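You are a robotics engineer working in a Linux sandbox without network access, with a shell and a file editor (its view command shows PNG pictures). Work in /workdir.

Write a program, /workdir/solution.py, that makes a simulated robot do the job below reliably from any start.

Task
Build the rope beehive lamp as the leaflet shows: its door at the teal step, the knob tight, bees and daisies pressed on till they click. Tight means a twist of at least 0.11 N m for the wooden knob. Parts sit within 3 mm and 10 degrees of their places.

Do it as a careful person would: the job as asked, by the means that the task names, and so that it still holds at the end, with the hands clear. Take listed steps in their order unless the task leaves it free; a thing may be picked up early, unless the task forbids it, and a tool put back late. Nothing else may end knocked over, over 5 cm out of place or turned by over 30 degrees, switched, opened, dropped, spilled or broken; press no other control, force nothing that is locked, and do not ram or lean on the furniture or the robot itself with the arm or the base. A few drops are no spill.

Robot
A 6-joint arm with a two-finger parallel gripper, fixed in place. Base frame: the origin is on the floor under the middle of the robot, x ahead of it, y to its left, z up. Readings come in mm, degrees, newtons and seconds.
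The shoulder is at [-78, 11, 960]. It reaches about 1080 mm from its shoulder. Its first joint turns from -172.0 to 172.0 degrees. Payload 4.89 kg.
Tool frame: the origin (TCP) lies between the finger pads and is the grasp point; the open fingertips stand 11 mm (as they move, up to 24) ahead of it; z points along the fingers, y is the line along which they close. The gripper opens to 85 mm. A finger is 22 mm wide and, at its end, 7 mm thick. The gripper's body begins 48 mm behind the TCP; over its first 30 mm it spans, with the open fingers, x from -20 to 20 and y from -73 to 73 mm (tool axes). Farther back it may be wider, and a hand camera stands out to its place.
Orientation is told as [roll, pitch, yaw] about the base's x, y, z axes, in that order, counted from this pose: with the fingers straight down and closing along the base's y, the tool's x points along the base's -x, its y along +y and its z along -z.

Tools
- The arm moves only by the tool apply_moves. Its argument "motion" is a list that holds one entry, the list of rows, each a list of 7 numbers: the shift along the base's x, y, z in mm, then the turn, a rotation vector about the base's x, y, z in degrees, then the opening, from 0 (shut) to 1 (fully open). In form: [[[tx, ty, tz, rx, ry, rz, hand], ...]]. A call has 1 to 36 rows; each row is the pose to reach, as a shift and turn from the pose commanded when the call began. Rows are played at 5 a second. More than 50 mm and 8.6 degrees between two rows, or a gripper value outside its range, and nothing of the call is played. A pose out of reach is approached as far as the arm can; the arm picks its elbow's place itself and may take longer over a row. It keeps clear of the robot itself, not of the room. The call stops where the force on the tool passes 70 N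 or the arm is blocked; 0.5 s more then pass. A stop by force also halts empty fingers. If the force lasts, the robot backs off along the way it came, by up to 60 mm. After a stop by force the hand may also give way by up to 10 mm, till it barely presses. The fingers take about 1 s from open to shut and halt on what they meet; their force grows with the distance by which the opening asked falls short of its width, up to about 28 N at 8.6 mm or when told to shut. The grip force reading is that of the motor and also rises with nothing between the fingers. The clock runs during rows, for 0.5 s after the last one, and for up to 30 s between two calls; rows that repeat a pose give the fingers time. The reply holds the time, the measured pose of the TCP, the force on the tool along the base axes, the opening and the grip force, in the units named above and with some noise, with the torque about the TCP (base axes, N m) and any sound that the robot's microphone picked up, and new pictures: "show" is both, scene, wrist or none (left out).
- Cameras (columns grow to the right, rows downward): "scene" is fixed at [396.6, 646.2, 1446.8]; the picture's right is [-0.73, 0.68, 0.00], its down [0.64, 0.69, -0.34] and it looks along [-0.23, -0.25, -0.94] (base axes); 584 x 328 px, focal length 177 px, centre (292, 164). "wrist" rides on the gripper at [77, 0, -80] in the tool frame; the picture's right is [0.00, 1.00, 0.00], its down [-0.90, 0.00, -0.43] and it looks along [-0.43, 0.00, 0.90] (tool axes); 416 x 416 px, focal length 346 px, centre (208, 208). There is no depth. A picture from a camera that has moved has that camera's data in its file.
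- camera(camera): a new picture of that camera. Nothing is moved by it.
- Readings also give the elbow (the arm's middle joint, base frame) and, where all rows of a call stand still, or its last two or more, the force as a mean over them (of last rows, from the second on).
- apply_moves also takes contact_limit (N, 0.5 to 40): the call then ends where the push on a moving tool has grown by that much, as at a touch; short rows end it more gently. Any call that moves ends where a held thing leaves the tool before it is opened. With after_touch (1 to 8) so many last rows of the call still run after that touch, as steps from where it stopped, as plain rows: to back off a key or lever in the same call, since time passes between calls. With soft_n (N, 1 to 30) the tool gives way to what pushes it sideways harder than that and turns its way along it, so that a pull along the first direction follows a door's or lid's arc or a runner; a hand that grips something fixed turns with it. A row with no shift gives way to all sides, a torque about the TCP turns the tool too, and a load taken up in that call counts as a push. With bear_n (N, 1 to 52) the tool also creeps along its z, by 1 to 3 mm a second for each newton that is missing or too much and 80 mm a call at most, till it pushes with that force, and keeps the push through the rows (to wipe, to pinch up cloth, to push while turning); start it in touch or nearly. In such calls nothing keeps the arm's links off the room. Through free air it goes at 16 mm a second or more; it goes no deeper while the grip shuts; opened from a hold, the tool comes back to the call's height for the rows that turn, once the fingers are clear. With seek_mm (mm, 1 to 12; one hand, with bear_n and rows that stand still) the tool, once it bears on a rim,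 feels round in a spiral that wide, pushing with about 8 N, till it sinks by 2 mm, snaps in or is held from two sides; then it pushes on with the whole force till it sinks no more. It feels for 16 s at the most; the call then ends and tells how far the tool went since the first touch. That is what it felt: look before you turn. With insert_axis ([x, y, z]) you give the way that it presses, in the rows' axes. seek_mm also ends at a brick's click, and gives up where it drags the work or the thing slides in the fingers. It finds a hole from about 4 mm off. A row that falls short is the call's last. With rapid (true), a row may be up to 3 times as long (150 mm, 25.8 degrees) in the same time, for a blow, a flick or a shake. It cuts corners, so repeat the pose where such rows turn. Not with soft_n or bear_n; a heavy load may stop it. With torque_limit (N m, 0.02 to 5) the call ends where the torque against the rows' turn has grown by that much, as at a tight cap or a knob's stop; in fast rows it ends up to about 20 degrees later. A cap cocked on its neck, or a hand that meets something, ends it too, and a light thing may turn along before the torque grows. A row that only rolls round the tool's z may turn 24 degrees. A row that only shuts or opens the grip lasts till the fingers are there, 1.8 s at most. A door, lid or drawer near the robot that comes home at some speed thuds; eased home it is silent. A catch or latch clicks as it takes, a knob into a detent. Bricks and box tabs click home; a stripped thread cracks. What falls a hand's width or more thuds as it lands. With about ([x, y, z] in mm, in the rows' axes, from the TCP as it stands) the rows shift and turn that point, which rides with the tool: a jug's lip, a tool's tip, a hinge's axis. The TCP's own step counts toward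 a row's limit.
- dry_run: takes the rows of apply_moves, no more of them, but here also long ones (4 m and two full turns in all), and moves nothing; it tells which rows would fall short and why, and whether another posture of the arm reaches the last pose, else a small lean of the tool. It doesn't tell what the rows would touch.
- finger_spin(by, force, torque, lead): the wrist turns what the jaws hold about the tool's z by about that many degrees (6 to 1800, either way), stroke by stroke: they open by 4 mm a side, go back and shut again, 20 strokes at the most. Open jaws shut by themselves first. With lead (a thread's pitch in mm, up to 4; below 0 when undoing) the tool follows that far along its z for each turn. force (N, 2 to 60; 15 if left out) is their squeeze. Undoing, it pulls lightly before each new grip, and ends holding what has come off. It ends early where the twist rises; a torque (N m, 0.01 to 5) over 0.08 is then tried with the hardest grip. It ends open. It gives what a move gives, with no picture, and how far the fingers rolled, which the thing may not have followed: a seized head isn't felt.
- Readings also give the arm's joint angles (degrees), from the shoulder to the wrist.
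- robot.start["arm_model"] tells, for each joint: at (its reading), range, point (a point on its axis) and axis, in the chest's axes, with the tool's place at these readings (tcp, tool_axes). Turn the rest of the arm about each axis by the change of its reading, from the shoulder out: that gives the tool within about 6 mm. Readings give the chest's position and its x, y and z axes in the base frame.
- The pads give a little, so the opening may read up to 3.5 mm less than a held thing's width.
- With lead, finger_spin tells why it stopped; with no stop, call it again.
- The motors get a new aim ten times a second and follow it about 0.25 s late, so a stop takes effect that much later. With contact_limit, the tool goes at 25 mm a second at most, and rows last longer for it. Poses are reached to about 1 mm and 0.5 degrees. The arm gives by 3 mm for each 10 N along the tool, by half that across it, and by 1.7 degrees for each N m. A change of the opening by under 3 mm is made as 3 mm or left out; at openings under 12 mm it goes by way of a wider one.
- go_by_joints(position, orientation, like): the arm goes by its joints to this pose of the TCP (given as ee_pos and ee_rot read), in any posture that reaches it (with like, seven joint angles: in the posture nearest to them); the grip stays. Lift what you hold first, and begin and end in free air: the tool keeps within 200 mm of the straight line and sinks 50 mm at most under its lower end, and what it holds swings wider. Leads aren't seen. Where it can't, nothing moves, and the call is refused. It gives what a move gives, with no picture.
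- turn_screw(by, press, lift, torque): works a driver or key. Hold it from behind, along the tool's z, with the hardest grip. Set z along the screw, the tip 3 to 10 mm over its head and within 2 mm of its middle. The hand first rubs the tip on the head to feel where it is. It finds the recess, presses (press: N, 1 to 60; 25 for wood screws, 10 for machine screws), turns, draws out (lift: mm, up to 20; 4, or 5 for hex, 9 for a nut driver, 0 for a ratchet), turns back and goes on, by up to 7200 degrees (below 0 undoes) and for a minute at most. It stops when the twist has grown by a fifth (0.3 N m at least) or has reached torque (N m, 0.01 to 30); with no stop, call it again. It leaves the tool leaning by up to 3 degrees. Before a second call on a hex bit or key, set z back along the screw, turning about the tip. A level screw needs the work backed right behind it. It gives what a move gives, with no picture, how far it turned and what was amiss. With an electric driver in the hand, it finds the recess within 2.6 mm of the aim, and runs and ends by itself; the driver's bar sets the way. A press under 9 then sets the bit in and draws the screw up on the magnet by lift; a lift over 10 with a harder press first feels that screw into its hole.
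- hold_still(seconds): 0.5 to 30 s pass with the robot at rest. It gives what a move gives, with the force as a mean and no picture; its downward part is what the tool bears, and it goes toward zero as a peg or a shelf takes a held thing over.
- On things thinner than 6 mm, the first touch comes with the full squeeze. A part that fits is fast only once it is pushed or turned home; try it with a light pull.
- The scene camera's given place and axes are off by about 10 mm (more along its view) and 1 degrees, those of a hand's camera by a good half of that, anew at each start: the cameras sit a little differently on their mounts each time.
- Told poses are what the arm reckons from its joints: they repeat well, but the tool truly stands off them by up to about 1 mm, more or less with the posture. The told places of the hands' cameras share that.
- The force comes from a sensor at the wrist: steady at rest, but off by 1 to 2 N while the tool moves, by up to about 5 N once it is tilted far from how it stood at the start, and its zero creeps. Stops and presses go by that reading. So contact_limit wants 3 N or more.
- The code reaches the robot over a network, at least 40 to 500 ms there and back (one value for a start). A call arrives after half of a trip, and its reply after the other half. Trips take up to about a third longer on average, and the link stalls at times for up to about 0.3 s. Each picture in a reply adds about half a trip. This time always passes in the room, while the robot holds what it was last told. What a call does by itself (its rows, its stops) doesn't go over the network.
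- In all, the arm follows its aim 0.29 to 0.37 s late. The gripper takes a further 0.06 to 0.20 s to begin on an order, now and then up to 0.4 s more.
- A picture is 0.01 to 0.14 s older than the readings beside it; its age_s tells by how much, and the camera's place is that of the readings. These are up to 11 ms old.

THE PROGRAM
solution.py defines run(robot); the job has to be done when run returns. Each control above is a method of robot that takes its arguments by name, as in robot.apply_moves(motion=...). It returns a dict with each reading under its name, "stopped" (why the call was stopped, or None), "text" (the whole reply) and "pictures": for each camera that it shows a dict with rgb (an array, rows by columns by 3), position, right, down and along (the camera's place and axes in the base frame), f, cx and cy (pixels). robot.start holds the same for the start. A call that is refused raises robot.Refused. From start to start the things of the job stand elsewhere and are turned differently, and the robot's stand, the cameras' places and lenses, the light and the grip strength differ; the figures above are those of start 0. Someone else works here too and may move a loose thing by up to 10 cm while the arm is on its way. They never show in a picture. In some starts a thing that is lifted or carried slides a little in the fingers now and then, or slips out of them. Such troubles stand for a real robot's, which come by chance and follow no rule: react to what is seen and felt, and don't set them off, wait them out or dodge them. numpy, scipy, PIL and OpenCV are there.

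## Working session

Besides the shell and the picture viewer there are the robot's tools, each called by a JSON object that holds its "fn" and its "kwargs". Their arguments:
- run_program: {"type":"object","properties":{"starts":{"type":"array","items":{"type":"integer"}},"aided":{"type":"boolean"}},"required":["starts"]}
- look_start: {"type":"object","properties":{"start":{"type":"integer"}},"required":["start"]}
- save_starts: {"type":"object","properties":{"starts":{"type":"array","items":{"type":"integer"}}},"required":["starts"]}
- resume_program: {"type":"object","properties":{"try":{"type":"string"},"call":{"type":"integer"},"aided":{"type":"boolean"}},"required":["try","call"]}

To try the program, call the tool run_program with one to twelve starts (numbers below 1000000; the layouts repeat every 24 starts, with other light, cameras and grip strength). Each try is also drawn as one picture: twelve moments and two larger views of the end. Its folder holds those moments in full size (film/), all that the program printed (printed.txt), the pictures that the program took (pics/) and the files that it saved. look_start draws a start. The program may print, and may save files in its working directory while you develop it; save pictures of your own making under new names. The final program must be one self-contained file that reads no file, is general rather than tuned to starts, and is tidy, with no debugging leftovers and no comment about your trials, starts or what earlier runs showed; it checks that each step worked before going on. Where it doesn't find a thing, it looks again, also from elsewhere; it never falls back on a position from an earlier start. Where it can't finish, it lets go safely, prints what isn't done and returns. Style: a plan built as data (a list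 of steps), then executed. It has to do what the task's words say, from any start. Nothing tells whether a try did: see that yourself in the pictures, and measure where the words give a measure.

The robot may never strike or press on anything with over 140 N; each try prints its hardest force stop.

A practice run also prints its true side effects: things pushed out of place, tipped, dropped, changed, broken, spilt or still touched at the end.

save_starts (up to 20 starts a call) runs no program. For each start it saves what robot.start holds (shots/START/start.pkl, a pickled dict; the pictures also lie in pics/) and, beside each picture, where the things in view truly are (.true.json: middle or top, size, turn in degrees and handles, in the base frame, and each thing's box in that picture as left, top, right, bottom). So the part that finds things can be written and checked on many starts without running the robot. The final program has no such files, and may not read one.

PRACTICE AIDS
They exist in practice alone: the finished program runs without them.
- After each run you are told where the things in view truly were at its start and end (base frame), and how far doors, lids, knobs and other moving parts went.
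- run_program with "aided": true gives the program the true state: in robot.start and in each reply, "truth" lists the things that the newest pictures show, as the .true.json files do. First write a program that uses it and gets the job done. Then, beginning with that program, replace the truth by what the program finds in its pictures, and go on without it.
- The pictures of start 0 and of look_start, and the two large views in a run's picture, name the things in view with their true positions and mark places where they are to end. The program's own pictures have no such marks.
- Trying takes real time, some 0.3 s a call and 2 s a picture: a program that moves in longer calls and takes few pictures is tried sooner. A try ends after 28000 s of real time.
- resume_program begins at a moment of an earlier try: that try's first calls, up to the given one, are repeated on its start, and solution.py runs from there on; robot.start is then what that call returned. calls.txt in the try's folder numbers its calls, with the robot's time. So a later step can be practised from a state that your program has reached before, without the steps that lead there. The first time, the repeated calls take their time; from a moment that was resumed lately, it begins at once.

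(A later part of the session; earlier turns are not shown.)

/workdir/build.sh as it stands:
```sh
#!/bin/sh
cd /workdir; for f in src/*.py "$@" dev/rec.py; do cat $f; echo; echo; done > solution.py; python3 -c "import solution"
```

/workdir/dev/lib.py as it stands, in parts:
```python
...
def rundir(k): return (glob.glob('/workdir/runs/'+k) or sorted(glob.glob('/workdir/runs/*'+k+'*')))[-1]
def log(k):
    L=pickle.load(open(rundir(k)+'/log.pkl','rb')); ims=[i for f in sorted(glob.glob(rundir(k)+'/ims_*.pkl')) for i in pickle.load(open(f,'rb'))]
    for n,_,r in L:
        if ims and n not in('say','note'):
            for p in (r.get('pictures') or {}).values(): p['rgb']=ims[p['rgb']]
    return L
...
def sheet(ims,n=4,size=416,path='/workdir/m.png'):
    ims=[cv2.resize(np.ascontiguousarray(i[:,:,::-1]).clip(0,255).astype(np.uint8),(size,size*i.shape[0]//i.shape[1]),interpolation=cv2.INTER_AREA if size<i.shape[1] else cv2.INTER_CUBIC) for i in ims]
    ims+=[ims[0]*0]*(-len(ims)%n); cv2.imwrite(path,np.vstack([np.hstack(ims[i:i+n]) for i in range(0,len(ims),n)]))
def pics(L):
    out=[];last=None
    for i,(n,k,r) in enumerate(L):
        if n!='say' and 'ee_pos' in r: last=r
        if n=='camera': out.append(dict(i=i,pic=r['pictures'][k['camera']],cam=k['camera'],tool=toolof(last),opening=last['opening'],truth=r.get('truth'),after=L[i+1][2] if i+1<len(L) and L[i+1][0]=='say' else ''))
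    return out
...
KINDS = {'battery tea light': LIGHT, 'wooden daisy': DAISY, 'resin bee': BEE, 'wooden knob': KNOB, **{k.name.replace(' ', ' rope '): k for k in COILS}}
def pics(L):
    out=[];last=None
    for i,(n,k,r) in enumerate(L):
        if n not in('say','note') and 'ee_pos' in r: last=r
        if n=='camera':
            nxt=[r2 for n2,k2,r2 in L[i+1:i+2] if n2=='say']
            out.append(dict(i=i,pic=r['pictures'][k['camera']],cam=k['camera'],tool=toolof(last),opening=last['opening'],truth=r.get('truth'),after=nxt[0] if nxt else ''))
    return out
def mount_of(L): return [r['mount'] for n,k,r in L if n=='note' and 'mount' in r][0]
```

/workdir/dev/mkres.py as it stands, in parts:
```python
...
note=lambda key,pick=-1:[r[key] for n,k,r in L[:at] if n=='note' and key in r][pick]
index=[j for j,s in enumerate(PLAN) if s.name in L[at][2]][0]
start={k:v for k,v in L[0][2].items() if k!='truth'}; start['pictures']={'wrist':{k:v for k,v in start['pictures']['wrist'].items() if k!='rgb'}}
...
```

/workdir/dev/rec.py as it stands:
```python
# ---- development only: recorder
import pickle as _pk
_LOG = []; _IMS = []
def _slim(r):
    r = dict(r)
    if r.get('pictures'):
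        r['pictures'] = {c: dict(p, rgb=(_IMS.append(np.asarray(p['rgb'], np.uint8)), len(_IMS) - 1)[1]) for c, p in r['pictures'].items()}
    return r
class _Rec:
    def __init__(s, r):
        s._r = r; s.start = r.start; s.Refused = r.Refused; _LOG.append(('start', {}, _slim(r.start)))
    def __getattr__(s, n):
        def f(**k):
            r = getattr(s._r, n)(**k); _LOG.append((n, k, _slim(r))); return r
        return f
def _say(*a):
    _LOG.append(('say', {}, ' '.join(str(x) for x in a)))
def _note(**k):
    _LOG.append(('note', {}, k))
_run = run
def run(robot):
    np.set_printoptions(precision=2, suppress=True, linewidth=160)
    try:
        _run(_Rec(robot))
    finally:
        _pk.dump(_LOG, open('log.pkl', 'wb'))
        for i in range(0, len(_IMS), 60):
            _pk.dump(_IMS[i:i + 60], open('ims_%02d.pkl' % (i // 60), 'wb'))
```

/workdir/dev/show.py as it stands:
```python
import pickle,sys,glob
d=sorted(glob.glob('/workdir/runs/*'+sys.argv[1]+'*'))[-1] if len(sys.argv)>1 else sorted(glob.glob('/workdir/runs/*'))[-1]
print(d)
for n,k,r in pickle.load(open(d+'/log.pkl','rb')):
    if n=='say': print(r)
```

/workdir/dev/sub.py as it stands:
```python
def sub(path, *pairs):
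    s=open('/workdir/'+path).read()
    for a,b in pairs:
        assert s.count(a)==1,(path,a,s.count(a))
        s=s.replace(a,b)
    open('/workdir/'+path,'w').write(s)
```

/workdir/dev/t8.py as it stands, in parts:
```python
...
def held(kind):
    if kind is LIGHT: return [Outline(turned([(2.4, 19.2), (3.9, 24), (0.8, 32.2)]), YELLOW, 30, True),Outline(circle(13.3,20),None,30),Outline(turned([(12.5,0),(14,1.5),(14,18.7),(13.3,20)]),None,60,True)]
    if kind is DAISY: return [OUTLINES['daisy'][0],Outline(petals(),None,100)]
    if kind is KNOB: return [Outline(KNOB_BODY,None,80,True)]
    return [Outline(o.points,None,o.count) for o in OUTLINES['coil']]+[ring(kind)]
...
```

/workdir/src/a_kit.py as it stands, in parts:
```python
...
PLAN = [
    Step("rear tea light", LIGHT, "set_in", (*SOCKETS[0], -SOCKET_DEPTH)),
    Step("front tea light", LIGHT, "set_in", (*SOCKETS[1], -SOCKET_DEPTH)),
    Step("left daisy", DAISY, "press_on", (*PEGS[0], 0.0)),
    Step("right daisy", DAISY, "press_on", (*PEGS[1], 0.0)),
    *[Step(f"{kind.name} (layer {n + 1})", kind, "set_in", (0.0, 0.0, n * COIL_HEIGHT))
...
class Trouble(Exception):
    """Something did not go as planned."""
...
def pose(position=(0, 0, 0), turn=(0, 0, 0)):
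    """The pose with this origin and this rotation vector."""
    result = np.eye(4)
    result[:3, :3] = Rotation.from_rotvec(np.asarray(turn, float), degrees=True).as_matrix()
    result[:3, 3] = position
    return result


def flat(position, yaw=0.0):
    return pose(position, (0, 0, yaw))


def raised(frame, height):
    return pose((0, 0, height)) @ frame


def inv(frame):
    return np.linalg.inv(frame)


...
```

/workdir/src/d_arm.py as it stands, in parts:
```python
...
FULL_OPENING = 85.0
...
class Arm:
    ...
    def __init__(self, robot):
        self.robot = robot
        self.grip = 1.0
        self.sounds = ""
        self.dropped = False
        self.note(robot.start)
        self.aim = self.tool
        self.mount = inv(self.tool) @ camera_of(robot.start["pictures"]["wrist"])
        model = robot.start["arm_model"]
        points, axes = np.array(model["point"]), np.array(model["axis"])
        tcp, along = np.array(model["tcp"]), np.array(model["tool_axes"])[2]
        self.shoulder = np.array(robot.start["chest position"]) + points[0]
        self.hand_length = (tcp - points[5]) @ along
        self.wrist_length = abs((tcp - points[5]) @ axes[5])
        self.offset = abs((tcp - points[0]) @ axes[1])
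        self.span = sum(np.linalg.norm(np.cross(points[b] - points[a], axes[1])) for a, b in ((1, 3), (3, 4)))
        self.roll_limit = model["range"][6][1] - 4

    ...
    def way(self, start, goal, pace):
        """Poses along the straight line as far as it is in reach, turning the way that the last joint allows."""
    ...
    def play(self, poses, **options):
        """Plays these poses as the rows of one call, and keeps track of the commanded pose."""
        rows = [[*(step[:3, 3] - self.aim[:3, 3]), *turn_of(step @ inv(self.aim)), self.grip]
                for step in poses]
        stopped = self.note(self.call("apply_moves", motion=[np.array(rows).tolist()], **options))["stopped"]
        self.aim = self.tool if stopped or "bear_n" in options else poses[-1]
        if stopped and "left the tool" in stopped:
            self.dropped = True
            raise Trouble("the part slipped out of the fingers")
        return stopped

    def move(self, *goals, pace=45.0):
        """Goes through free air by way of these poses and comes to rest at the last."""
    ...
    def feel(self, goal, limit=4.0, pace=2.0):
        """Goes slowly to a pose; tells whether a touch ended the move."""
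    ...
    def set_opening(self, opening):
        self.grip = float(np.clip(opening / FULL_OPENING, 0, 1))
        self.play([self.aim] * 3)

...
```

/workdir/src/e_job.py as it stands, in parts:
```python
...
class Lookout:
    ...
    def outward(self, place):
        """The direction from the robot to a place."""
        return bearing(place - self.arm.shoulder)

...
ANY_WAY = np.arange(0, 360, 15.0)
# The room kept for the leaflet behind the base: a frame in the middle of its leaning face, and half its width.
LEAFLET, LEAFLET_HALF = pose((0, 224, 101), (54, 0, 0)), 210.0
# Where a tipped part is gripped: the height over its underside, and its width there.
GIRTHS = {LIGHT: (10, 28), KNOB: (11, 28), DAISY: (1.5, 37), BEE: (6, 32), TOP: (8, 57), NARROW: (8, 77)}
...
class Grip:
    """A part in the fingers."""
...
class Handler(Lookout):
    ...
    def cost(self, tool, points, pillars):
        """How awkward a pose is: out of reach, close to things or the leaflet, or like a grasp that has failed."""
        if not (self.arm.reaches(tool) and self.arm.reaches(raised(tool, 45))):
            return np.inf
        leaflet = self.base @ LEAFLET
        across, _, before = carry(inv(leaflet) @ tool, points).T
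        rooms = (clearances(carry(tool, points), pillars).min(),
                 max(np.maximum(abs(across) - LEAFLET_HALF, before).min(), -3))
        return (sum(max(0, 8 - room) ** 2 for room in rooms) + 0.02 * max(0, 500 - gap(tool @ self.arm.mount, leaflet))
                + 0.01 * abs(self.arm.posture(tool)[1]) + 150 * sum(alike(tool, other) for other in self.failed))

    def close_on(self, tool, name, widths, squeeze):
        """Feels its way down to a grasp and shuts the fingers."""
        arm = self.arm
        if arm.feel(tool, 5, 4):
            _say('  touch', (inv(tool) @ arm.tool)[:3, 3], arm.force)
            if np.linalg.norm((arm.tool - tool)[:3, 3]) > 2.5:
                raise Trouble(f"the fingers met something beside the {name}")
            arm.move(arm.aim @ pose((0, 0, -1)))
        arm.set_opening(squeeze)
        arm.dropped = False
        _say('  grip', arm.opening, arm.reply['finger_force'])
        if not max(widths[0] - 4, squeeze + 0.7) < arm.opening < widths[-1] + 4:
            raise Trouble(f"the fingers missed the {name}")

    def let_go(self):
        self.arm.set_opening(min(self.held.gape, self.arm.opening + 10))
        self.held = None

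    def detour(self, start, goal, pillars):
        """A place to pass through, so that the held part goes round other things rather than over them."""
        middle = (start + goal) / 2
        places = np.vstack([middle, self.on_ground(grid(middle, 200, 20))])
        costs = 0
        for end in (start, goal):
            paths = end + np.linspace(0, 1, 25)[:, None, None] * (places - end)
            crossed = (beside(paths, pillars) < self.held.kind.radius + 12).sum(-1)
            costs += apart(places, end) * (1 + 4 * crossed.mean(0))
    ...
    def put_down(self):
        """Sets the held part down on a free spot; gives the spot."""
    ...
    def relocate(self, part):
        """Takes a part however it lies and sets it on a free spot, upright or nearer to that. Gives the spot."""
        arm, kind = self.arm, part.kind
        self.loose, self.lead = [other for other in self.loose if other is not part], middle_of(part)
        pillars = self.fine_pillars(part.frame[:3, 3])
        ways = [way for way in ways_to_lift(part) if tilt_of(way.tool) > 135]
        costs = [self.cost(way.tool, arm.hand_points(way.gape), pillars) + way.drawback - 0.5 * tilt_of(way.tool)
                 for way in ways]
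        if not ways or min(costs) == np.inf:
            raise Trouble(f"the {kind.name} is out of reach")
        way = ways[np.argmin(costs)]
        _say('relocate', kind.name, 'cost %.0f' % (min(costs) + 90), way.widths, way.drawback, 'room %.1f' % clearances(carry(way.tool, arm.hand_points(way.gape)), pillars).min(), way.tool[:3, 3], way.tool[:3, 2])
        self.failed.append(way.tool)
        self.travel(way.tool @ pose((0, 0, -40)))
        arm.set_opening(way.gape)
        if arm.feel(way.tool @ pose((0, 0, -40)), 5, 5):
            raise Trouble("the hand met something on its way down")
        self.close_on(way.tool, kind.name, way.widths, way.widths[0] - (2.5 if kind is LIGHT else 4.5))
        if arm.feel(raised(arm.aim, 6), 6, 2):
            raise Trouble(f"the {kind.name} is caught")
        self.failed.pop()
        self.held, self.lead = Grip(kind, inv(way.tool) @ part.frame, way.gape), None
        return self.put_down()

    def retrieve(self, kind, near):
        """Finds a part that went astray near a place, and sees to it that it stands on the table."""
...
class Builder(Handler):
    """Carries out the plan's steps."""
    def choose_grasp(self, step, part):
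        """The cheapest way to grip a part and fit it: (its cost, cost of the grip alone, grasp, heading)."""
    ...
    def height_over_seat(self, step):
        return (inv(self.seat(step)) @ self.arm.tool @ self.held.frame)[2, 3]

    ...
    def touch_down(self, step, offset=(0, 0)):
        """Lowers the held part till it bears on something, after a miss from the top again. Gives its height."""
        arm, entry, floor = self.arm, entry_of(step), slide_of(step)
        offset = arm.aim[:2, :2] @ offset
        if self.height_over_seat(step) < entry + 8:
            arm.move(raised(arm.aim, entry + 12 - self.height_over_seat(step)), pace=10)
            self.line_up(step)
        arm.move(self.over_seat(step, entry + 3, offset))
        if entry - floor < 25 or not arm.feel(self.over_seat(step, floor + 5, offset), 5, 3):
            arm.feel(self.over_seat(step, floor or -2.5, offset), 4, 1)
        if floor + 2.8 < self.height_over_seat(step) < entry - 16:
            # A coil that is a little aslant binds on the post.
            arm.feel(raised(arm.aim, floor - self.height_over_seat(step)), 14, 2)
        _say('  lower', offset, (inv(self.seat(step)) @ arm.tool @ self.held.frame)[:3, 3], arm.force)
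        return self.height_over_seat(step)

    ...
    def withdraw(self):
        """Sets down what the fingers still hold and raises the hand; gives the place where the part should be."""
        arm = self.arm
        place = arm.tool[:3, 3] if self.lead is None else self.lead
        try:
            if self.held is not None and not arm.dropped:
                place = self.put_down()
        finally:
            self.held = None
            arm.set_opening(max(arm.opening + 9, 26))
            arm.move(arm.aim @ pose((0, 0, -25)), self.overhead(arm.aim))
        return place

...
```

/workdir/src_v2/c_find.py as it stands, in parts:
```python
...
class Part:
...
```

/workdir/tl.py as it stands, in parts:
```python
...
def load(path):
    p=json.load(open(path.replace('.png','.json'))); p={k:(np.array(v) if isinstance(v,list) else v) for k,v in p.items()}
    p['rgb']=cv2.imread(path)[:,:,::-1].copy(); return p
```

{"fn": "run_program", "kwargs": {"starts": [707,808,909,1010,1111,1212], "aided": true}}

```text
start 707: the program ran to its end; ended at 541 s after 250 calls; force stops 1, the hardest at 98 N; side effects: none; picture: runs/037_start707/film.png
truly, at the start (base frame, mm): wood slice base middle [327.0, 610.0, 815.0], turned -45.0 degrees; battery tea light middle [82.0, 519.0, 756.0], turned -118.0 degrees; battery tea light middle [48.0, 601.0, 756.0], turned -152.0 degrees; door rope coil middle [-14.0, 739.0, 748.0], turned -147.0 degrees; door rope coil middle [468.0, 262.0, 748.0], turned 131.0 degrees; wide rope coil middle [112.0, 854.0, 748.0], turned -25.0 degrees; broad rope coil middle [651.0, 368.0, 748.0], turned -162.0 degrees; middle rope coil middle [232.0, 776.0, 748.0], turned -15.0 degrees; narrow rope coil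 middle [491.0, 496.0, 748.0], turned -142.0 degrees; top rope coil middle [119.0, 634.0, 748.0], turned -62.0 degrees; wooden knob middle [354.0, 324.0, 753.0], turned 29.0 degrees; resin bee middle [173.0, 514.0, 747.0], turned -147.0 degrees; resin bee middle [297.0, 362.0, 747.0], turned -41.0 degrees; resin bee middle [246.0, 393.0, 747.0], turned -105.0 degrees; wooden daisy middle [140.0, 462.0, 747.0], turned -87.0 degrees; wooden daisy middle [345.0, 400.0, 747.0], turned 151.0 degrees
truly, at the end (base frame, mm): wood slice base middle [381.0, 480.0, 823.0], turned -58.0 degrees; battery tea light middle [409.0, 496.0, 794.0], turned 0.0 degrees; battery tea light middle [358.0, 463.0, 790.0], turned 168.0 degrees; door rope coil middle [385.0, 481.0, 789.0], turned -58.0 degrees; door rope coil middle [384.0, 481.0, 804.0], turned -58.0 degrees; wide rope coil middle [381.0, 480.0, 820.0], turned 122.0 degrees; broad rope coil middle [651.0, 368.0, 748.0], turned -162.0 degrees; middle rope coil middle [232.0, 776.0, 748.0], turned -15.0 degrees; narrow rope coil middle [493.0, 495.0, 748.0], turned -139.0 degrees; top rope coil middle [119.0, 634.0, 748.0], turned -62.0 degrees; wooden knob middle [354.0, 324.0, 753.0], turned 29.0 degrees; resin bee middle [173.0, 514.0, 747.0], turned -147.0 degrees; resin bee middle [297.0, 362.0, 747.0], turned -41.0 degrees; resin bee middle [246.0, 393.0, 747.0], turned -105.0 degrees; wooden daisy middle [298.0, 488.0, 781.0], turned -128.0 degrees; wooden daisy middle [355.0, 398.0, 786.0], turned 158.0 degrees
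door coil (layer 1): the door coil is not where it was
door coil (layer 2): the part slipped out of the fingers
wide coil (layer 3): the wide coil has shifted in the fingers
wide coil (layer 3): a move was stopped: stopped in row 11: the force on the tool passed its limit at 98 N (the readings are from after the stop); the commanded pose is now the measured one
wide coil (layer 3): the base is not to be seen
wide coil (layer 3): the base is not to be seen
wide coil (layer 3): the base is not to be seen
Stopped: the wide coil (layer 3) could not be fitted. Not done: wide coil (layer 3), broad coil (layer 4), middle coil (layer 5), narrow coil (layer 6), top coil (layer 7), knob, bee on the short stem, bee on the middle stem, bee on the tall stem

start 808: the program ran to its end; ended at 1197 s after 515 calls; force stops 0; side effects: none; picture: runs/037_start808/film.png
truly, at the start (base frame, mm): wood slice base middle [631.0, 231.0, 815.0], turned 86.0 degrees; battery tea light middle [484.0, 450.0, 756.0], turned -162.0 degrees; battery tea light middle [497.0, 45.0, 756.0], turned 84.0 degrees; door rope coil middle [478.0, 584.0, 748.0], turned 71.0 degrees; door rope coil middle [496.0, -85.0, 748.0], turned -7.0 degrees; wide rope coil middle [665.0, 605.0, 748.0], turned -58.0 degrees; broad rope coil middle [759.0, -161.0, 748.0], turned 3.0 degrees; middle rope coil middle [706.0, 426.0, 748.0], turned -71.0 degrees; narrow rope coil middle [737.0, -33.0, 748.0], turned 180.0 degrees; top rope coil middle [589.0, 419.0, 748.0], turned -41.0 degrees; wooden knob middle [550.0, 51.0, 753.0], turned -10.0 degrees; resin bee middle [446.0, 273.0, 747.0], turned -129.0 degrees; resin bee middle [462.0, 207.0, 747.0], turned 124.0 degrees;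 resin bee middle [450.0, 115.0, 747.0], turned 94.0 degrees; wooden daisy middle [508.0, 393.0, 747.0], turned 85.0 degrees; wooden daisy middle [638.0, -72.0, 747.0], turned 109.0 degrees
truly, at the end (base frame, mm): wood slice base middle [631.0, 232.0, 815.0], turned 86.0 degrees; door rope coil middle [630.0, 232.0, 795.0], turned 85.0 degrees; door rope coil middle [630.0, 233.0, 780.0], turned 86.0 degrees; wide rope coil middle [631.0, 232.0, 811.0], turned 86.0 degrees; broad rope coil middle [632.0, 233.0, 826.0], turned 86.0 degrees; middle rope coil middle [632.0, 232.0, 842.0], turned 86.0 degrees; narrow rope coil middle [632.0, 233.0, 857.0], turned 86.0 degrees; top rope coil middle [631.0, 232.0, 873.0], turned -93.0 degrees; wooden knob middle [631.0, 232.0, 895.0], turned 37.0 degrees; resin bee middle [650.0, 317.0, 824.0], turned 86.0 degrees; resin bee middle [580.0, 303.0, 849.0], turned 86.0 degrees; resin bee middle [637.0, 145.0, 809.0], turned 86.0 degrees; wooden daisy middle [696.0, 174.0, 780.0], turned 157.0 degrees
The lamp is built.

start 909: the program ran to its end; ended at 837 s after 391 calls; force stops 0; side effects: none; picture: runs/037_start909/film.png
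truly, at the start (base frame, mm): wood slice base middle [663.0, 250.0, 815.0], turned -90.0 degrees; battery tea light middle [432.0, 380.0, 756.0], turned -164.0 degrees; battery tea light middle [515.0, 473.0, 756.0], turned -26.0 degrees; door rope coil middle [497.0, 593.0, 748.0], turned 111.0 degrees; door rope coil middle [523.0, -51.0, 748.0], turned -111.0 degrees; wide rope coil middle [664.0, 584.0, 748.0], turned -92.0 degrees; broad rope coil middle [744.0, -77.0, 748.0], turned 34.0 degrees; middle rope coil middle [713.0, 435.0, 748.0], turned -60.0 degrees; narrow rope coil middle [695.0, 78.0, 748.0], turned -99.0 degrees; top rope coil middle [588.0, 454.0, 748.0], turned -118.0 degrees; wooden knob middle [576.0, 80.0, 753.0], turned 4.0 degrees; resin bee middle [505.0, 253.0, 747.0], turned -174.0 degrees; resin bee middle [458.0, 179.0, 747.0], turned -48.0 degrees; resin bee middle [515.0, 147.0, 747.0], turned 148.0 degrees; wooden daisy middle [493.0, 410.0, 747.0], turned 102.0 degrees; wooden daisy middle [503.0, 332.0, 747.0], turned -27.0 degrees
truly, at the end (base frame, mm): wood slice base middle [651.0, 279.0, 815.0], turned -88.0 degrees; battery tea light middle [622.0, 278.0, 783.0], turned -25.0 degrees; door rope coil middle [653.0, 279.0, 795.0], turned -88.0 degrees; door rope coil middle [653.0, 279.0, 780.0], turned -88.0 degrees; wide rope coil middle [651.0, 279.0, 811.0], turned 91.0 degrees; broad rope coil middle [651.0, 279.0, 826.0], turned 92.0 degrees; middle rope coil middle [651.0, 279.0, 842.0], turned 92.0 degrees; narrow rope coil middle [651.0, 279.0, 857.0], turned -88.0 degrees; top rope coil middle [651.0, 279.0, 873.0], turned -88.0 degrees; wooden knob middle [651.0, 279.0, 895.0], turned 5.0 degrees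; resin bee middle [642.0, 192.0, 824.0], turned -88.0 degrees; resin bee middle [637.0, 365.0, 809.0], turned -88.0 degrees; resin bee middle [709.0, 214.0, 849.0], turned -88.0 degrees; wooden daisy middle [584.0, 223.0, 780.0], turned 164.0 degrees; wooden daisy middle [581.0, 330.0, 780.0], turned -88.0 degrees
The lamp is built.

start 1010: the program ran to its end; ended at 1019 s after 395 calls; force stops 0; side effects: none; picture: runs/037_start1010/film.png
truly, at the start (base frame, mm): wood slice base middle [663.0, 250.0, 815.0], turned -90.0 degrees; battery tea light middle [511.0, 252.0, 756.0], turned -9.0 degrees; battery tea light middle [454.0, 89.0, 756.0], turned 155.0 degrees; door rope coil middle [499.0, 573.0, 748.0], turned -91.0 degrees; door rope coil middle [517.0, -40.0, 748.0], turned -140.0 degrees; wide rope coil middle [683.0, 575.0, 748.0], turned -70.0 degrees; broad rope coil middle [776.0, -95.0, 748.0], turned -32.0 degrees; middle rope coil middle [687.0, 435.0, 748.0], turned -65.0 degrees; narrow rope coil middle [718.0, 60.0, 748.0], turned -74.0 degrees; top rope coil middle [510.0, 429.0, 748.0], turned 178.0 degrees; wooden knob middle [620.0, 82.0, 753.0], turned -75.0 degrees; resin bee middle [457.0, 331.0, 747.0], turned 0.0 degrees; resin bee middle [420.0, 164.0, 747.0], turned 62.0 degrees; wooden daisy middle [434.0, 440.0, 747.0], turned -49.0 degrees; wooden daisy middle [492.0, 161.0, 747.0], turned -122.0 degrees; green t-shirt middle [541.0, -534.0, 769.0], its own corners (two of the hem, then the upper outer ends) [[537.0, -584.0, 742.0], [468.0, -452.0, 749.0], [549.0, -470.0, 747.0], [589.0, -540.0, 741.0]], the middle of its top edge [575.0, -407.0, 744.0], 22% lying open
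truly, at the end (base frame, mm): wood slice base middle [663.0, 250.0, 815.0], turned -90.0 degrees; battery tea light middle [633.0, 251.0, 783.0], turned 155.0 degrees; door rope coil middle [665.0, 250.0, 795.0], turned -91.0 degrees; door rope coil middle [665.0, 250.0, 780.0], turned -91.0 degrees; wide rope coil middle [663.0, 250.0, 811.0], turned 90.0 degrees; broad rope coil middle [663.0, 250.0, 826.0], turned 89.0 degrees; middle rope coil middle [663.0, 251.0, 842.0], turned 90.0 degrees; narrow rope coil middle [663.0, 251.0, 857.0], turned -90.0 degrees; top rope coil middle [663.0, 250.0, 873.0], turned -90.0 degrees; wooden knob middle [663.0, 250.0, 895.0], turned -60.0 degrees; resin bee middle [651.0, 337.0, 809.0], turned -90.0 degrees; resin bee middle [651.0, 164.0, 824.0], turned -91.0 degrees; resin bee middle [719.0, 184.0, 849.0], turned -90.0 degrees; wooden daisy middle [594.0, 197.0, 780.0], turned -54.0 degrees; wooden daisy middle [595.0, 304.0, 780.0], turned -163.0 degrees
bee on the middle stem: the bee is not where it was
The lamp is built.

start 1111: the program ran to its end; ended at 939 s after 389 calls; force stops 0; side effects: none; picture: runs/037_start1111/film.png
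truly, at the start (base frame, mm): wood slice base middle [713.0, 250.0, 815.0], turned -90.0 degrees; battery tea light middle [479.0, 389.0, 756.0], turned -9.0 degrees; battery tea light middle [495.0, 111.0, 756.0], turned -127.0 degrees; door rope coil middle [510.0, 559.0, 748.0], turned 46.0 degrees; door rope coil middle [518.0, -121.0, 748.0], turned 133.0 degrees; wide rope coil middle [805.0, 619.0, 748.0], turned -70.0 degrees; broad rope coil middle [834.0, -56.0, 748.0], turned 96.0 degrees; middle rope coil middle [732.0, 449.0, 748.0], turned -66.0 degrees; narrow rope coil middle [698.0, 47.0, 748.0], turned 84.0 degrees; top rope coil middle [546.0, 406.0, 748.0], turned -97.0 degrees; wooden knob middle [554.0, 91.0, 753.0], turned -137.0 degrees; resin bee middle [566.0, 212.0, 747.0], turned -79.0 degrees; resin bee middle [507.0, 182.0, 747.0], turned 0.0 degrees; resin bee middle [547.0, 41.0, 747.0], turned 180.0 degrees; wooden daisy middle [547.0, 283.0, 747.0], turned -64.0 degrees; wooden daisy middle [733.0, -67.0, 747.0], turned -160.0 degrees
truly, at the end (base frame, mm): wood slice base middle [713.0, 251.0, 815.0], turned -90.0 degrees; battery tea light middle [684.0, 250.0, 783.0], turned -40.0 degrees; door rope coil middle [715.0, 250.0, 780.0], turned -90.0 degrees; door rope coil middle [715.0, 250.0, 795.0], turned -90.0 degrees; wide rope coil middle [713.0, 250.0, 811.0], turned 90.0 degrees; broad rope coil middle [713.0, 250.0, 826.0], turned 90.0 degrees; middle rope coil middle [713.0, 250.0, 842.0], turned 90.0 degrees; narrow rope coil middle [713.0, 250.0, 857.0], turned 91.0 degrees; top rope coil middle [713.0, 250.0, 873.0], turned -90.0 degrees; wooden knob middle [713.0, 251.0, 895.0], turned -170.0 degrees;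 resin bee middle [769.0, 184.0, 849.0], turned -90.0 degrees; resin bee middle [701.0, 337.0, 809.0], turned -89.0 degrees; resin bee middle [701.0, 164.0, 824.0], turned -90.0 degrees; wooden daisy middle [645.0, 304.0, 780.0], turned -120.0 degrees; wooden daisy middle [645.0, 197.0, 780.0], turned 162.0 degrees
The lamp is built.

start 1212: the program ran to its end; ended at 873 s after 378 calls; force stops 0; side effects: none; picture: runs/037_start1212/film.png
truly, at the start (base frame, mm): wood slice base middle [398.0, 610.0, 815.0], turned -45.0 degrees; battery tea light middle [263.0, 459.0, 756.0], turned 88.0 degrees; battery tea light middle [298.0, 398.0, 756.0], turned -17.0 degrees; door rope coil middle [53.0, 765.0, 748.0], turned 26.0 degrees; door rope coil middle [533.0, 205.0, 748.0], turned 49.0 degrees; wide rope coil middle [260.0, 959.0, 748.0], turned 122.0 degrees; broad rope coil middle [759.0, 511.0, 748.0], turned -155.0 degrees; middle rope coil middle [281.0, 760.0, 748.0], turned -10.0 degrees; narrow rope coil middle [587.0, 467.0, 748.0], turned -26.0 degrees; top rope coil middle [155.0, 654.0, 748.0], turned 96.0 degrees; wooden knob middle [614.0, 366.0, 753.0], turned -124.0 degrees; resin bee middle [332.0, 474.0, 747.0], turned 47.0 degrees; resin bee middle [359.0, 412.0, 747.0], turned 55.0 degrees; resin bee middle [487.0, 375.0, 747.0], turned -153.0 degrees; wooden daisy middle [184.0, 544.0, 747.0], turned -25.0 degrees; wooden daisy middle [441.0, 431.0, 747.0], turned 2.0 degrees
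truly, at the end (base frame, mm): wood slice base middle [398.0, 610.0, 815.0], turned -45.0 degrees; battery tea light middle [377.0, 589.0, 783.0], turned -17.0 degrees; door rope coil middle [399.0, 611.0, 780.0], turned -45.0 degrees; door rope coil middle [399.0, 611.0, 795.0], turned -45.0 degrees; wide rope coil middle [398.0, 610.0, 811.0], turned 135.0 degrees; broad rope coil middle [398.0, 610.0, 826.0], turned -45.0 degrees; middle rope coil middle [398.0, 609.0, 842.0], turned 135.0 degrees; narrow rope coil middle [398.0, 610.0, 857.0], turned -45.0 degrees; top rope coil middle [398.0, 610.0, 873.0], turned 135.0 degrees; wooden knob middle [398.0, 610.0, 895.0], turned -154.0 degrees; resin bee middle [328.0, 662.0, 809.0], turned -45.0 degrees; resin bee middle [484.0, 602.0, 849.0], turned -45.0 degrees; resin bee middle [450.0, 541.0, 824.0], turned -45.0 degrees; wooden daisy middle [311.0, 599.0, 780.0], turned -45.0 degrees; wooden daisy middle [387.0, 524.0, 780.0], turned 28.0 degrees
The lamp is built.
```

```bash
cd /workdir; python3 - <<'E'
import sys; sys.path.insert(0,'/workdir/dev')
from lib import *
L=log('037_start707'); on=False; idx=[]
for i,(n,k,r) in enumerate(L):
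    if n=='say' and r.startswith('take wide'): on=True
    if not on: continue
    if n=='say':
        if 'scan' not in r: print(i,r[:230])
        if 'move was stopped' in r: break
    elif n=='apply_moves': print('    ',i,len(k['motion'][0]),{a:b for a,b in k.items() if a!='motion'},r['ee_pos'],r['ee_rot'],r['contact_force'],r['opening'],(r['stopped'] or '')[:50],[l for l in r['text'].splitlines() if 'heard' in l])
    elif n=='camera':
        idx.append(i); print('     cam',i,[(t['name'][:4],t['centre'],t['tilt']) for t in r.get('truth') or [] if 'wide' in t['name'] or 'base' in t['name']])
P=[p for p in pics(L) if p['i'] in idx]
sheet([p['pic']['rgb'] for p in P[1:]][-8:],4,300)
E
```

```text
352 take wide coil (layer 3) [111.55 854.4  740.58] -25 cost 1.7 lean 0 180.0
     353 12 {} [111.9, 853.7, 955.7] [0.0, 0.1, -25.0] [0.3, 1.3, 0.7] 32.0  []
     354 3 {} [111.9, 854.5, 955.8] [0.0, 0.1, -25.5] [0.0, 0.6, 0.4] 34.8  []
     355 6 {} [111.8, 854.5, 796.8] [0.0, 0.1, -25.5] [-0.8, 1.1, 0.3] 34.8  []
     cam 356 [('wood', [327.0, 610.0, 815.0], 0), ('wide', [112.0, 854.0, 748.0], 0)]
357   refit [ 0.07  0.36 -0.  ] 0.34 0.92
     358 9 {'contact_limit': 5} [111.9, 854.3, 770.6] [0.0, 0.1, -25.0] [0.1, 0.8, 1.1] 34.8  []
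     359 3 {} [111.6, 855.2, 770.8] [0.0, 0.1, -25.0] [0.4, 0.2, 1.3] 22.0  []
360   grip 22.0 42.9
     cam 361 [('wood', [327.0, 610.0, 815.0], 0), ('wide', [112.0, 855.0, 748.0], 0)]
362   gripped [-0.42 -0.39 30.22] [-0.37  0.22 30.22] 0.28 0.79
363   carry [111.77 854.69 770.44] [327.48 610.5  931.8 ] 12 [50, 50, 58, 58, 58, 58, 58, 58, 58, 58, 58, 58, 58, 58, 58, 58, 74, 91, 111, 111, 111, 111, 111, 131, 151, 171, 191, 191, 191, 191, 191, 191]
     364 30 {} [303.6, 637.6, 932.4] [0.1, 0.0, 136.0] [-1.0, 0.7, 0.0] 22.0  []
     365 5 {} [327.1, 610.4, 931.5] [0.1, 0.1, 133.2] [-0.3, 0.9, 0.6] 22.0  []
     cam 366 [('wood', [327.0, 610.0, 815.0], 0), ('wide', [327.0, 610.0, 908.0], 0)]
367   held [ 0.23  0.01 -0.24] [0.08 0.02 0.65] 0.80 22.0
369     shift 0.1 px
370   base [ 0.2  -0.04 -0.  ] -0.09 0.99
     372 3 {} [328.3, 610.5, 923.0] [0.1, 0.1, 133.2] [0.0, 0.4, 0.2] 22.0  []
     373 27 {'contact_limit': 5} [327.9, 611.2, 906.6] [-0.2, 0.0, 133.2] [1.9, 2.9, 0.4] 5.6 stopped in row 8: the force on the tool changed by []
374   lower [0. 0.] [-0.48  0.93 72.8 ] [1.9 2.9 0.4]
     375 5 {} [327.4, 610.5, 932.1] [0.1, 0.1, 133.2] [0.8, 0.6, -10.0] 5.6  []
376   carry [327.75 610.99 931.89] [327.59 610.32 931.8 ] 12 [191, 191, 191]
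     377 6 {} [327.6, 609.7, 931.7] [0.1, 0.1, 133.2] [0.5, 0.4, -10.1] 5.6  []
     cam 378 [('wood', [327.0, 609.0, 840.0], 0), ('wide', [328.0, 609.0, 836.0], 0)]
379   held [2.37 0.91 1.59] [ 2.44  9.   -1.58] 0.38 5.6
381 TROUBLE wide coil (layer 3) the wide coil has shifted in the fingers
382 put [462.22 355.41 740.58] cost -77 lean 0 room 38
383   carry [327.59 610.13 931.77] [462.51 355.15 795.8 ] 12 [191, 191, 191, 191, 191, 191, 171, 151, 131, 111, 91, 71, 51, 50, 50, 55, 55]
     384 20 {} [375.5, 476.6, 914.2] [-2.1, -1.4, 119.3] [-4.4, 0.2, 1.2] 5.6 stopped in row 11: the force on the tool passed it []
     385 3 {} [375.7, 476.4, 914.3] [-2.1, -1.5, 119.4] [0.4, 0.9, 0.2] 26.0  []
     386 4 {} [375.0, 476.4, 954.7] [-2.0, -1.8, 119.4] [0.2, 1.2, 0.5] 26.0  []
387 TROUBLE wide coil (layer 3) a move was stopped: stopped in row 11: the force on the tool passed its limit at 98 N (the readings are from after the stop); the commanded pose is now the measured one
```

View /workdir/m.png

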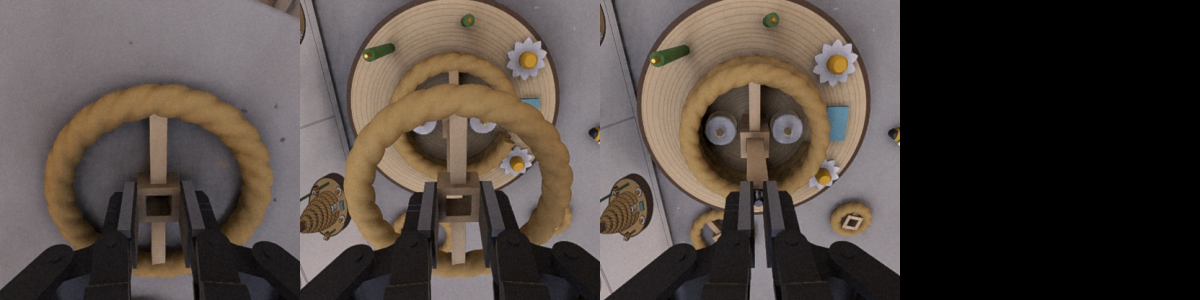

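```bash
cd /workdir; python3 - <<'E'
import sys; sys.path.insert(0,'/workdir/dev')
from sub import sub
sub('src/d_arm.py',
("""        self.dropped = False
""","""        self.hold = 0.0         # the least opening at which the fingers still have their part; 0 without one
"""),
("""        if stopped and "left the tool" in stopped:
            self.dropped = True
""","""        if "left the tool" in (stopped or "") or self.opening < self.hold - 1e-6 * 0:
            self.hold = 0.0
""".replace(" - 1e-6 * 0","")),
("""        self.grip = float(np.clip(opening / FULL_OPENING, 0, 1))
""","""        if opening > self.opening:
            self.hold = 0.0
        self.grip = float(np.clip(opening / FULL_OPENING, 0, 1))
"""))
sub('src/e_job.py',
("""        arm.dropped = False
""",""),
("""            raise Trouble(f"the fingers missed the {name}")

    def let_go(self):
        self.arm.set_opening(min(self.held.gape, self.arm.opening + 10))
        self.held = None
""","""            raise Trouble(f"the fingers missed the {name}")
        arm.hold = widths[0] - 5

    def let_go(self):
        self.arm.set_opening(min(self.held.gape, self.arm.opening + 10))
        self.held = None

    def ease_up(self, height):
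        \"\"\"Lifts the held part by feel, and lets it go rather than lift something else with it.\"\"\"
        name = self.held.kind.name
        if self.arm.feel(raised(self.arm.aim, height), 6, 3):
            self.let_go()
            raise Trouble(f"the {name} is caught")
"""),
("""        if arm.feel(raised(arm.aim, 6), 6, 2):
            raise Trouble(f"the {kind.name} is caught")
        self.failed.pop()
        self.held, self.lead = Grip(kind, inv(way.tool) @ part.frame, way.gape), None
""","""        self.held, self.lead = Grip(kind, inv(way.tool) @ part.frame, way.gape), None
        self.ease_up(6)
        self.failed.pop()
"""),
("""            arm.move(raised(arm.aim, entry + 12 - self.height_over_seat(step)), pace=10)
""","""            self.ease_up(entry + 12 - self.height_over_seat(step))
"""),
("""            if self.held is not None and not arm.dropped:
                place = self.put_down()
""","""            if self.held is not None and arm.hold:
                self.ease_up(10)
                place = self.put_down()
"""),
("""# The room kept for the leaflet behind the base: a frame in the middle of its leaning face, and half its width.
LEAFLET, LEAFLET_HALF = pose((0, 224, 101), (54, 0, 0)), 210.0
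""","""# The room kept for the leaflet just beyond the base: a frame in the middle of its leaning face, and a half width.
LEAFLET, LEAFLET_HALF = pose((0, 224, 101), (54, 0, 0)), 130.0
"""),
("""        leaflet = self.base @ LEAFLET
""","""        leaflet = flat(self.base[:3, 3], self.outward(self.base[:3, 3]) - 90) @ LEAFLET
"""))
E
grep -n "dropped\|\.hold\b" src/*.py; python3 dev/show.py 037_start808 | grep "^take\|^relocate" | cut -c1-130; python3 - <<'E'
import sys; sys.path.insert(0,'/workdir/dev')
from lib import *
# what the grasps cost with the keep-out as it is now, for the true layouts
import json
for key in ['037_start808','037_start707','037_start909','037_start1212','036_start101']:
    L=pickle.load(open(rundir(key)+'/log.pkl','rb'))
    class R: start=L[0][2]
    b=Builder(R); b.arm.mount=mount_of(L); b.base=[r['base'] for n,k,r in L if n=='note' and 'base' in r][0]; b.table=740
    T={}
    for n,k,r in L[:60]:
        if n=='camera':
            for t in r.get('truth') or []:
                if t['name'] in KINDS: T[tuple(np.round(np.array(t['centre'][:2])/8))]=t
    b.loose=[Part(KINDS[t['name']],flat((*t['centre'][:2],740),t['yaw'])) for t in T.values()]
    out=[]
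    for step in PLAN:
        c,p=min(((b.choose_grasp(step,p),p) for p in b.loose if p.kind is step.kind),key=lambda x:x[0][0],default=(None,None))
        if p: b.loose.remove(p); out.append('%.0f/%.0f'%(c[1],c[0]-c[1]))
        b.done.append(step)
    print(key,' '.join(out))
E
```

```text
src/d_arm.py:15:        self.hold = 0.0         # the least opening at which the fingers still have their part; 0 without one
src/d_arm.py:98:        if "left the tool" in (stopped or "") or self.opening < self.hold:
src/d_arm.py:99:            self.hold = 0.0
src/d_arm.py:134:            self.hold = 0.0
src/e_job.py:415:        arm.hold = widths[0] - 5
src/e_job.py:817:            if self.held is not None and arm.hold:
take rear tea light [497.89  45.85 740.53] 0 cost 37.9 lean 10 -110.0
relocate tea light cost 127 (28,) 0 room 17.3 [484.07 451.13 773.52] [ 0. -0. -1.]
take front tea light [526.87 111.08 740.53] 0 cost 15.9 lean 10 90.0
take left daisy [638.45 -70.84 740.53] 1 cost 2.0 lean 0 414.0
relocate daisy cost 127 (15,) 0 room 11.8 [507.01 394.11 769.64] [-0. -0. -1.]
take right daisy [495.91 395.57 740.53] 14 cost 127.6 lean 0 486.0
take door coil (layer 1) [495.87 -85.47 740.53] -7 cost 3.8 lean 0 0.0
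take door coil (layer 2) [479.44 584.29 740.53] 71 cost 3.2 lean 0 180.0
take wide coil (layer 3) [665.46 605.24 740.53] 121 cost 1.5 lean 0 360.0
take broad coil (layer 4) [ 758.99 -160.7   740.53] 3 cost 0.3 lean 0 0.0
take middle coil (layer 5) [706.28 426.27 740.53] 109 cost 3.6 lean 0 360.0
take narrow coil (layer 6) [736.76 -32.85 740.53] 0 cost 1.9 lean 0 360.0
take top coil (layer 7) [588.07 419.73 740.53] 138 cost 5.2 lean 0 90.0
take knob [549.91  52.55 740.53] 0 cost 4.9 lean 0 60.0
relocate bee cost 128 (19,) 0 room 9.8 [450.04 116.29 767.52] [-0.  0. -1.]
take bee on the short stem [525.91  96.48 740.53] 89 cost 5.9 lean 0 0.0
relocate bee cost 130 (19,) 0 room 9.8 [445.65 274.2  767.52] [-0. -0. -1.]
take bee on the middle stem [525.36 368.8  740.53] -179 cost 65.8 lean 8 180.0
relocate bee cost 129 (19,) 0 room 9.8 [461.19 208.54 767.52] [-0.  0. -1.]
take bee on the tall stem [467.58 201.7  740.53] 119 cost 131.1 lean 0 180.0
037_start808 10/27 11/30 1/15 2/18 0/5 2/5 3/5 0/14 18/25 2/5 4/14 1/12 2/5 1/8 2/10
037_start707 10/32 10/24 0/11 0/10 1/6 1/6 3/6 0/14 6/14 3/6 2/14 0/12 2/7 0/5 1/9
037_start909 10/32 11/25 1/11 2/10 1/5 2/5 4/5 1/14 127/14 3/5 3/14 1/12 1/7 1/5 2/9
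037_start1212 10/32 10/24 0/11 1/10 1/6 1/7 inf/nan 3/14 5/14 3/6 1/14 0/12 0/7 1/5 1/22
036_start101 10/32 10/25 0/11 1/10 2/5 0/7 inf/nan 0/14 6/14 1/5 3/14 1/12 0/8 3/5 3/9
```

```bash
cd /workdir; for k in 036_start101 037_start1212 037_start909; do python3 dev/show.py $k | grep -A3 "^take wide\|^relocate\|^take narrow" | grep -v "refit\|grip\|^--" | cut -c1-170; done
```

```text
relocate wide coil cost 29 (22,) 16 room 10.0 [746.17 625.92 769.5 ] [-0.08  0.26 -0.96]
put [528.34 421.58 740.38] cost -77 lean 0 room 41
  carry [746.17 625.92 775.5 ] [523.84 418.98 794.5 ] 12 [49, 49, 49, 49, 57, 57, 57, 57, 57, 57, 57, 57, 57, 57, 57, 57, 49, 54, 54]
take wide coil (layer 3) [528.18 422.37 740.38] 30 cost 0.3 lean 0 180.0
take narrow coil (layer 6) [765.19  14.02 740.38] 24 cost 2.8 lean 0 180.0
relocate wide coil cost 55 (16.0,) 48.0 room 7.0 [222.81 918.39 767.55] [ 0.09  0.1  -0.99]
put [203.27 535.26 740.24] cost -69 lean 0 room 39
  carry [222.81 918.39 773.55] [164.58 496.57 792.55] 12 [47, 47, 47, 47, 47, 55, 55, 55, 55, 55, 55, 55, 55, 55, 55, 55, 55, 55, 55, 55, 55, 55, 55, 52]
take wide coil (layer 3) [201.91 534.4  740.24] 120 cost 1.8 lean 0 180.0
take narrow coil (layer 6) [587.01 466.81 740.24] 154 cost 4.2 lean 0 180.0
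take wide coil (layer 3) [663.92 584.81 740.66] 88 cost 2.7 lean 0 180.0
take narrow coil (layer 6) [695.39  78.72 740.66] 81 cost 4.0 lean 0 180.0
```

```bash
cd /workdir; sed -i 's/^index=\[j for j,s in enumerate(PLAN) if s.name in L\[at\]\[2\]\]\[0\]/index=int(sys.argv[5]) if len(sys.argv)>5 else [j for j,s in enumerate(PLAN) if s.name in L[at][2]][0]/' dev/mkres.py; python3 dev/mkres.py 037_start707 '[-0.48  0.93 72.8 ]' 0 2 6; ./build.sh dev/res.py
```

```text
call 218 t 481.8   lower [0. 0.] [-0.48  0.93 72.8 ] [1.9 2.9 0.4]
```

{"fn": "resume_program", "kwargs": {"try": "037_start707", "call": 218, "aided": true}}

```text
start 707: the program ran to its end; ended at 553 s after 36 calls; force stops 0; side effects: none; picture: runs/038_start707/film.png
truly, at the start (base frame, mm): wood slice base middle [327.0, 610.0, 815.0], turned -45.0 degrees; battery tea light middle [82.0, 519.0, 756.0], turned -118.0 degrees; battery tea light middle [48.0, 601.0, 756.0], turned -152.0 degrees; door rope coil middle [-14.0, 739.0, 748.0], turned -147.0 degrees; door rope coil middle [468.0, 262.0, 748.0], turned 131.0 degrees; wide rope coil middle [112.0, 854.0, 748.0], turned -25.0 degrees; broad rope coil middle [651.0, 368.0, 748.0], turned -162.0 degrees; middle rope coil middle [232.0, 776.0, 748.0], turned -15.0 degrees; narrow rope coil middle [491.0, 496.0, 748.0], turned -142.0 degrees; top rope coil middle [119.0, 634.0, 748.0], turned -62.0 degrees; wooden knob middle [354.0, 324.0, 753.0], turned 29.0 degrees; resin bee middle [173.0, 514.0, 747.0], turned -147.0 degrees; resin bee middle [297.0, 362.0, 747.0], turned -41.0 degrees; resin bee middle [246.0, 393.0, 747.0], turned -105.0 degrees; wooden daisy middle [140.0, 462.0, 747.0], turned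 -87.0 degrees; wooden daisy middle [345.0, 400.0, 747.0], turned 151.0 degrees
truly, at the end (base frame, mm): wood slice base middle [328.0, 611.0, 815.0], turned -47.0 degrees; battery tea light middle [350.0, 632.0, 783.0], turned 13.0 degrees; battery tea light middle [307.0, 591.0, 783.0], turned 177.0 degrees; door rope coil middle [329.0, 612.0, 780.0], turned -47.0 degrees; door rope coil middle [330.0, 612.0, 795.0], turned -47.0 degrees; wide rope coil middle [328.0, 611.0, 811.0], turned 133.0 degrees; broad rope coil middle [328.0, 612.0, 826.0], turned -47.0 degrees; middle rope coil middle [232.0, 776.0, 748.0], turned -15.0 degrees; narrow rope coil middle [491.0, 496.0, 748.0], turned -142.0 degrees; top rope coil middle [119.0, 634.0, 748.0], turned -62.0 degrees; wooden knob middle [354.0, 324.0, 753.0], turned 29.0 degrees; resin bee middle [173.0, 514.0, 747.0], turned -147.0 degrees; resin bee middle [297.0, 362.0, 747.0], turned -41.0 degrees; resin bee middle [246.0, 393.0, 747.0], turned -105.0 degrees; wooden daisy middle [241.0, 603.0, 780.0], turned -117.0 degrees; wooden daisy middle [315.0, 525.0, 780.0], turned 169.0 degrees
wide coil (layer 3): resumed
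```

```bash
cd /workdir; ./build.sh
```

```text
(no output)
```

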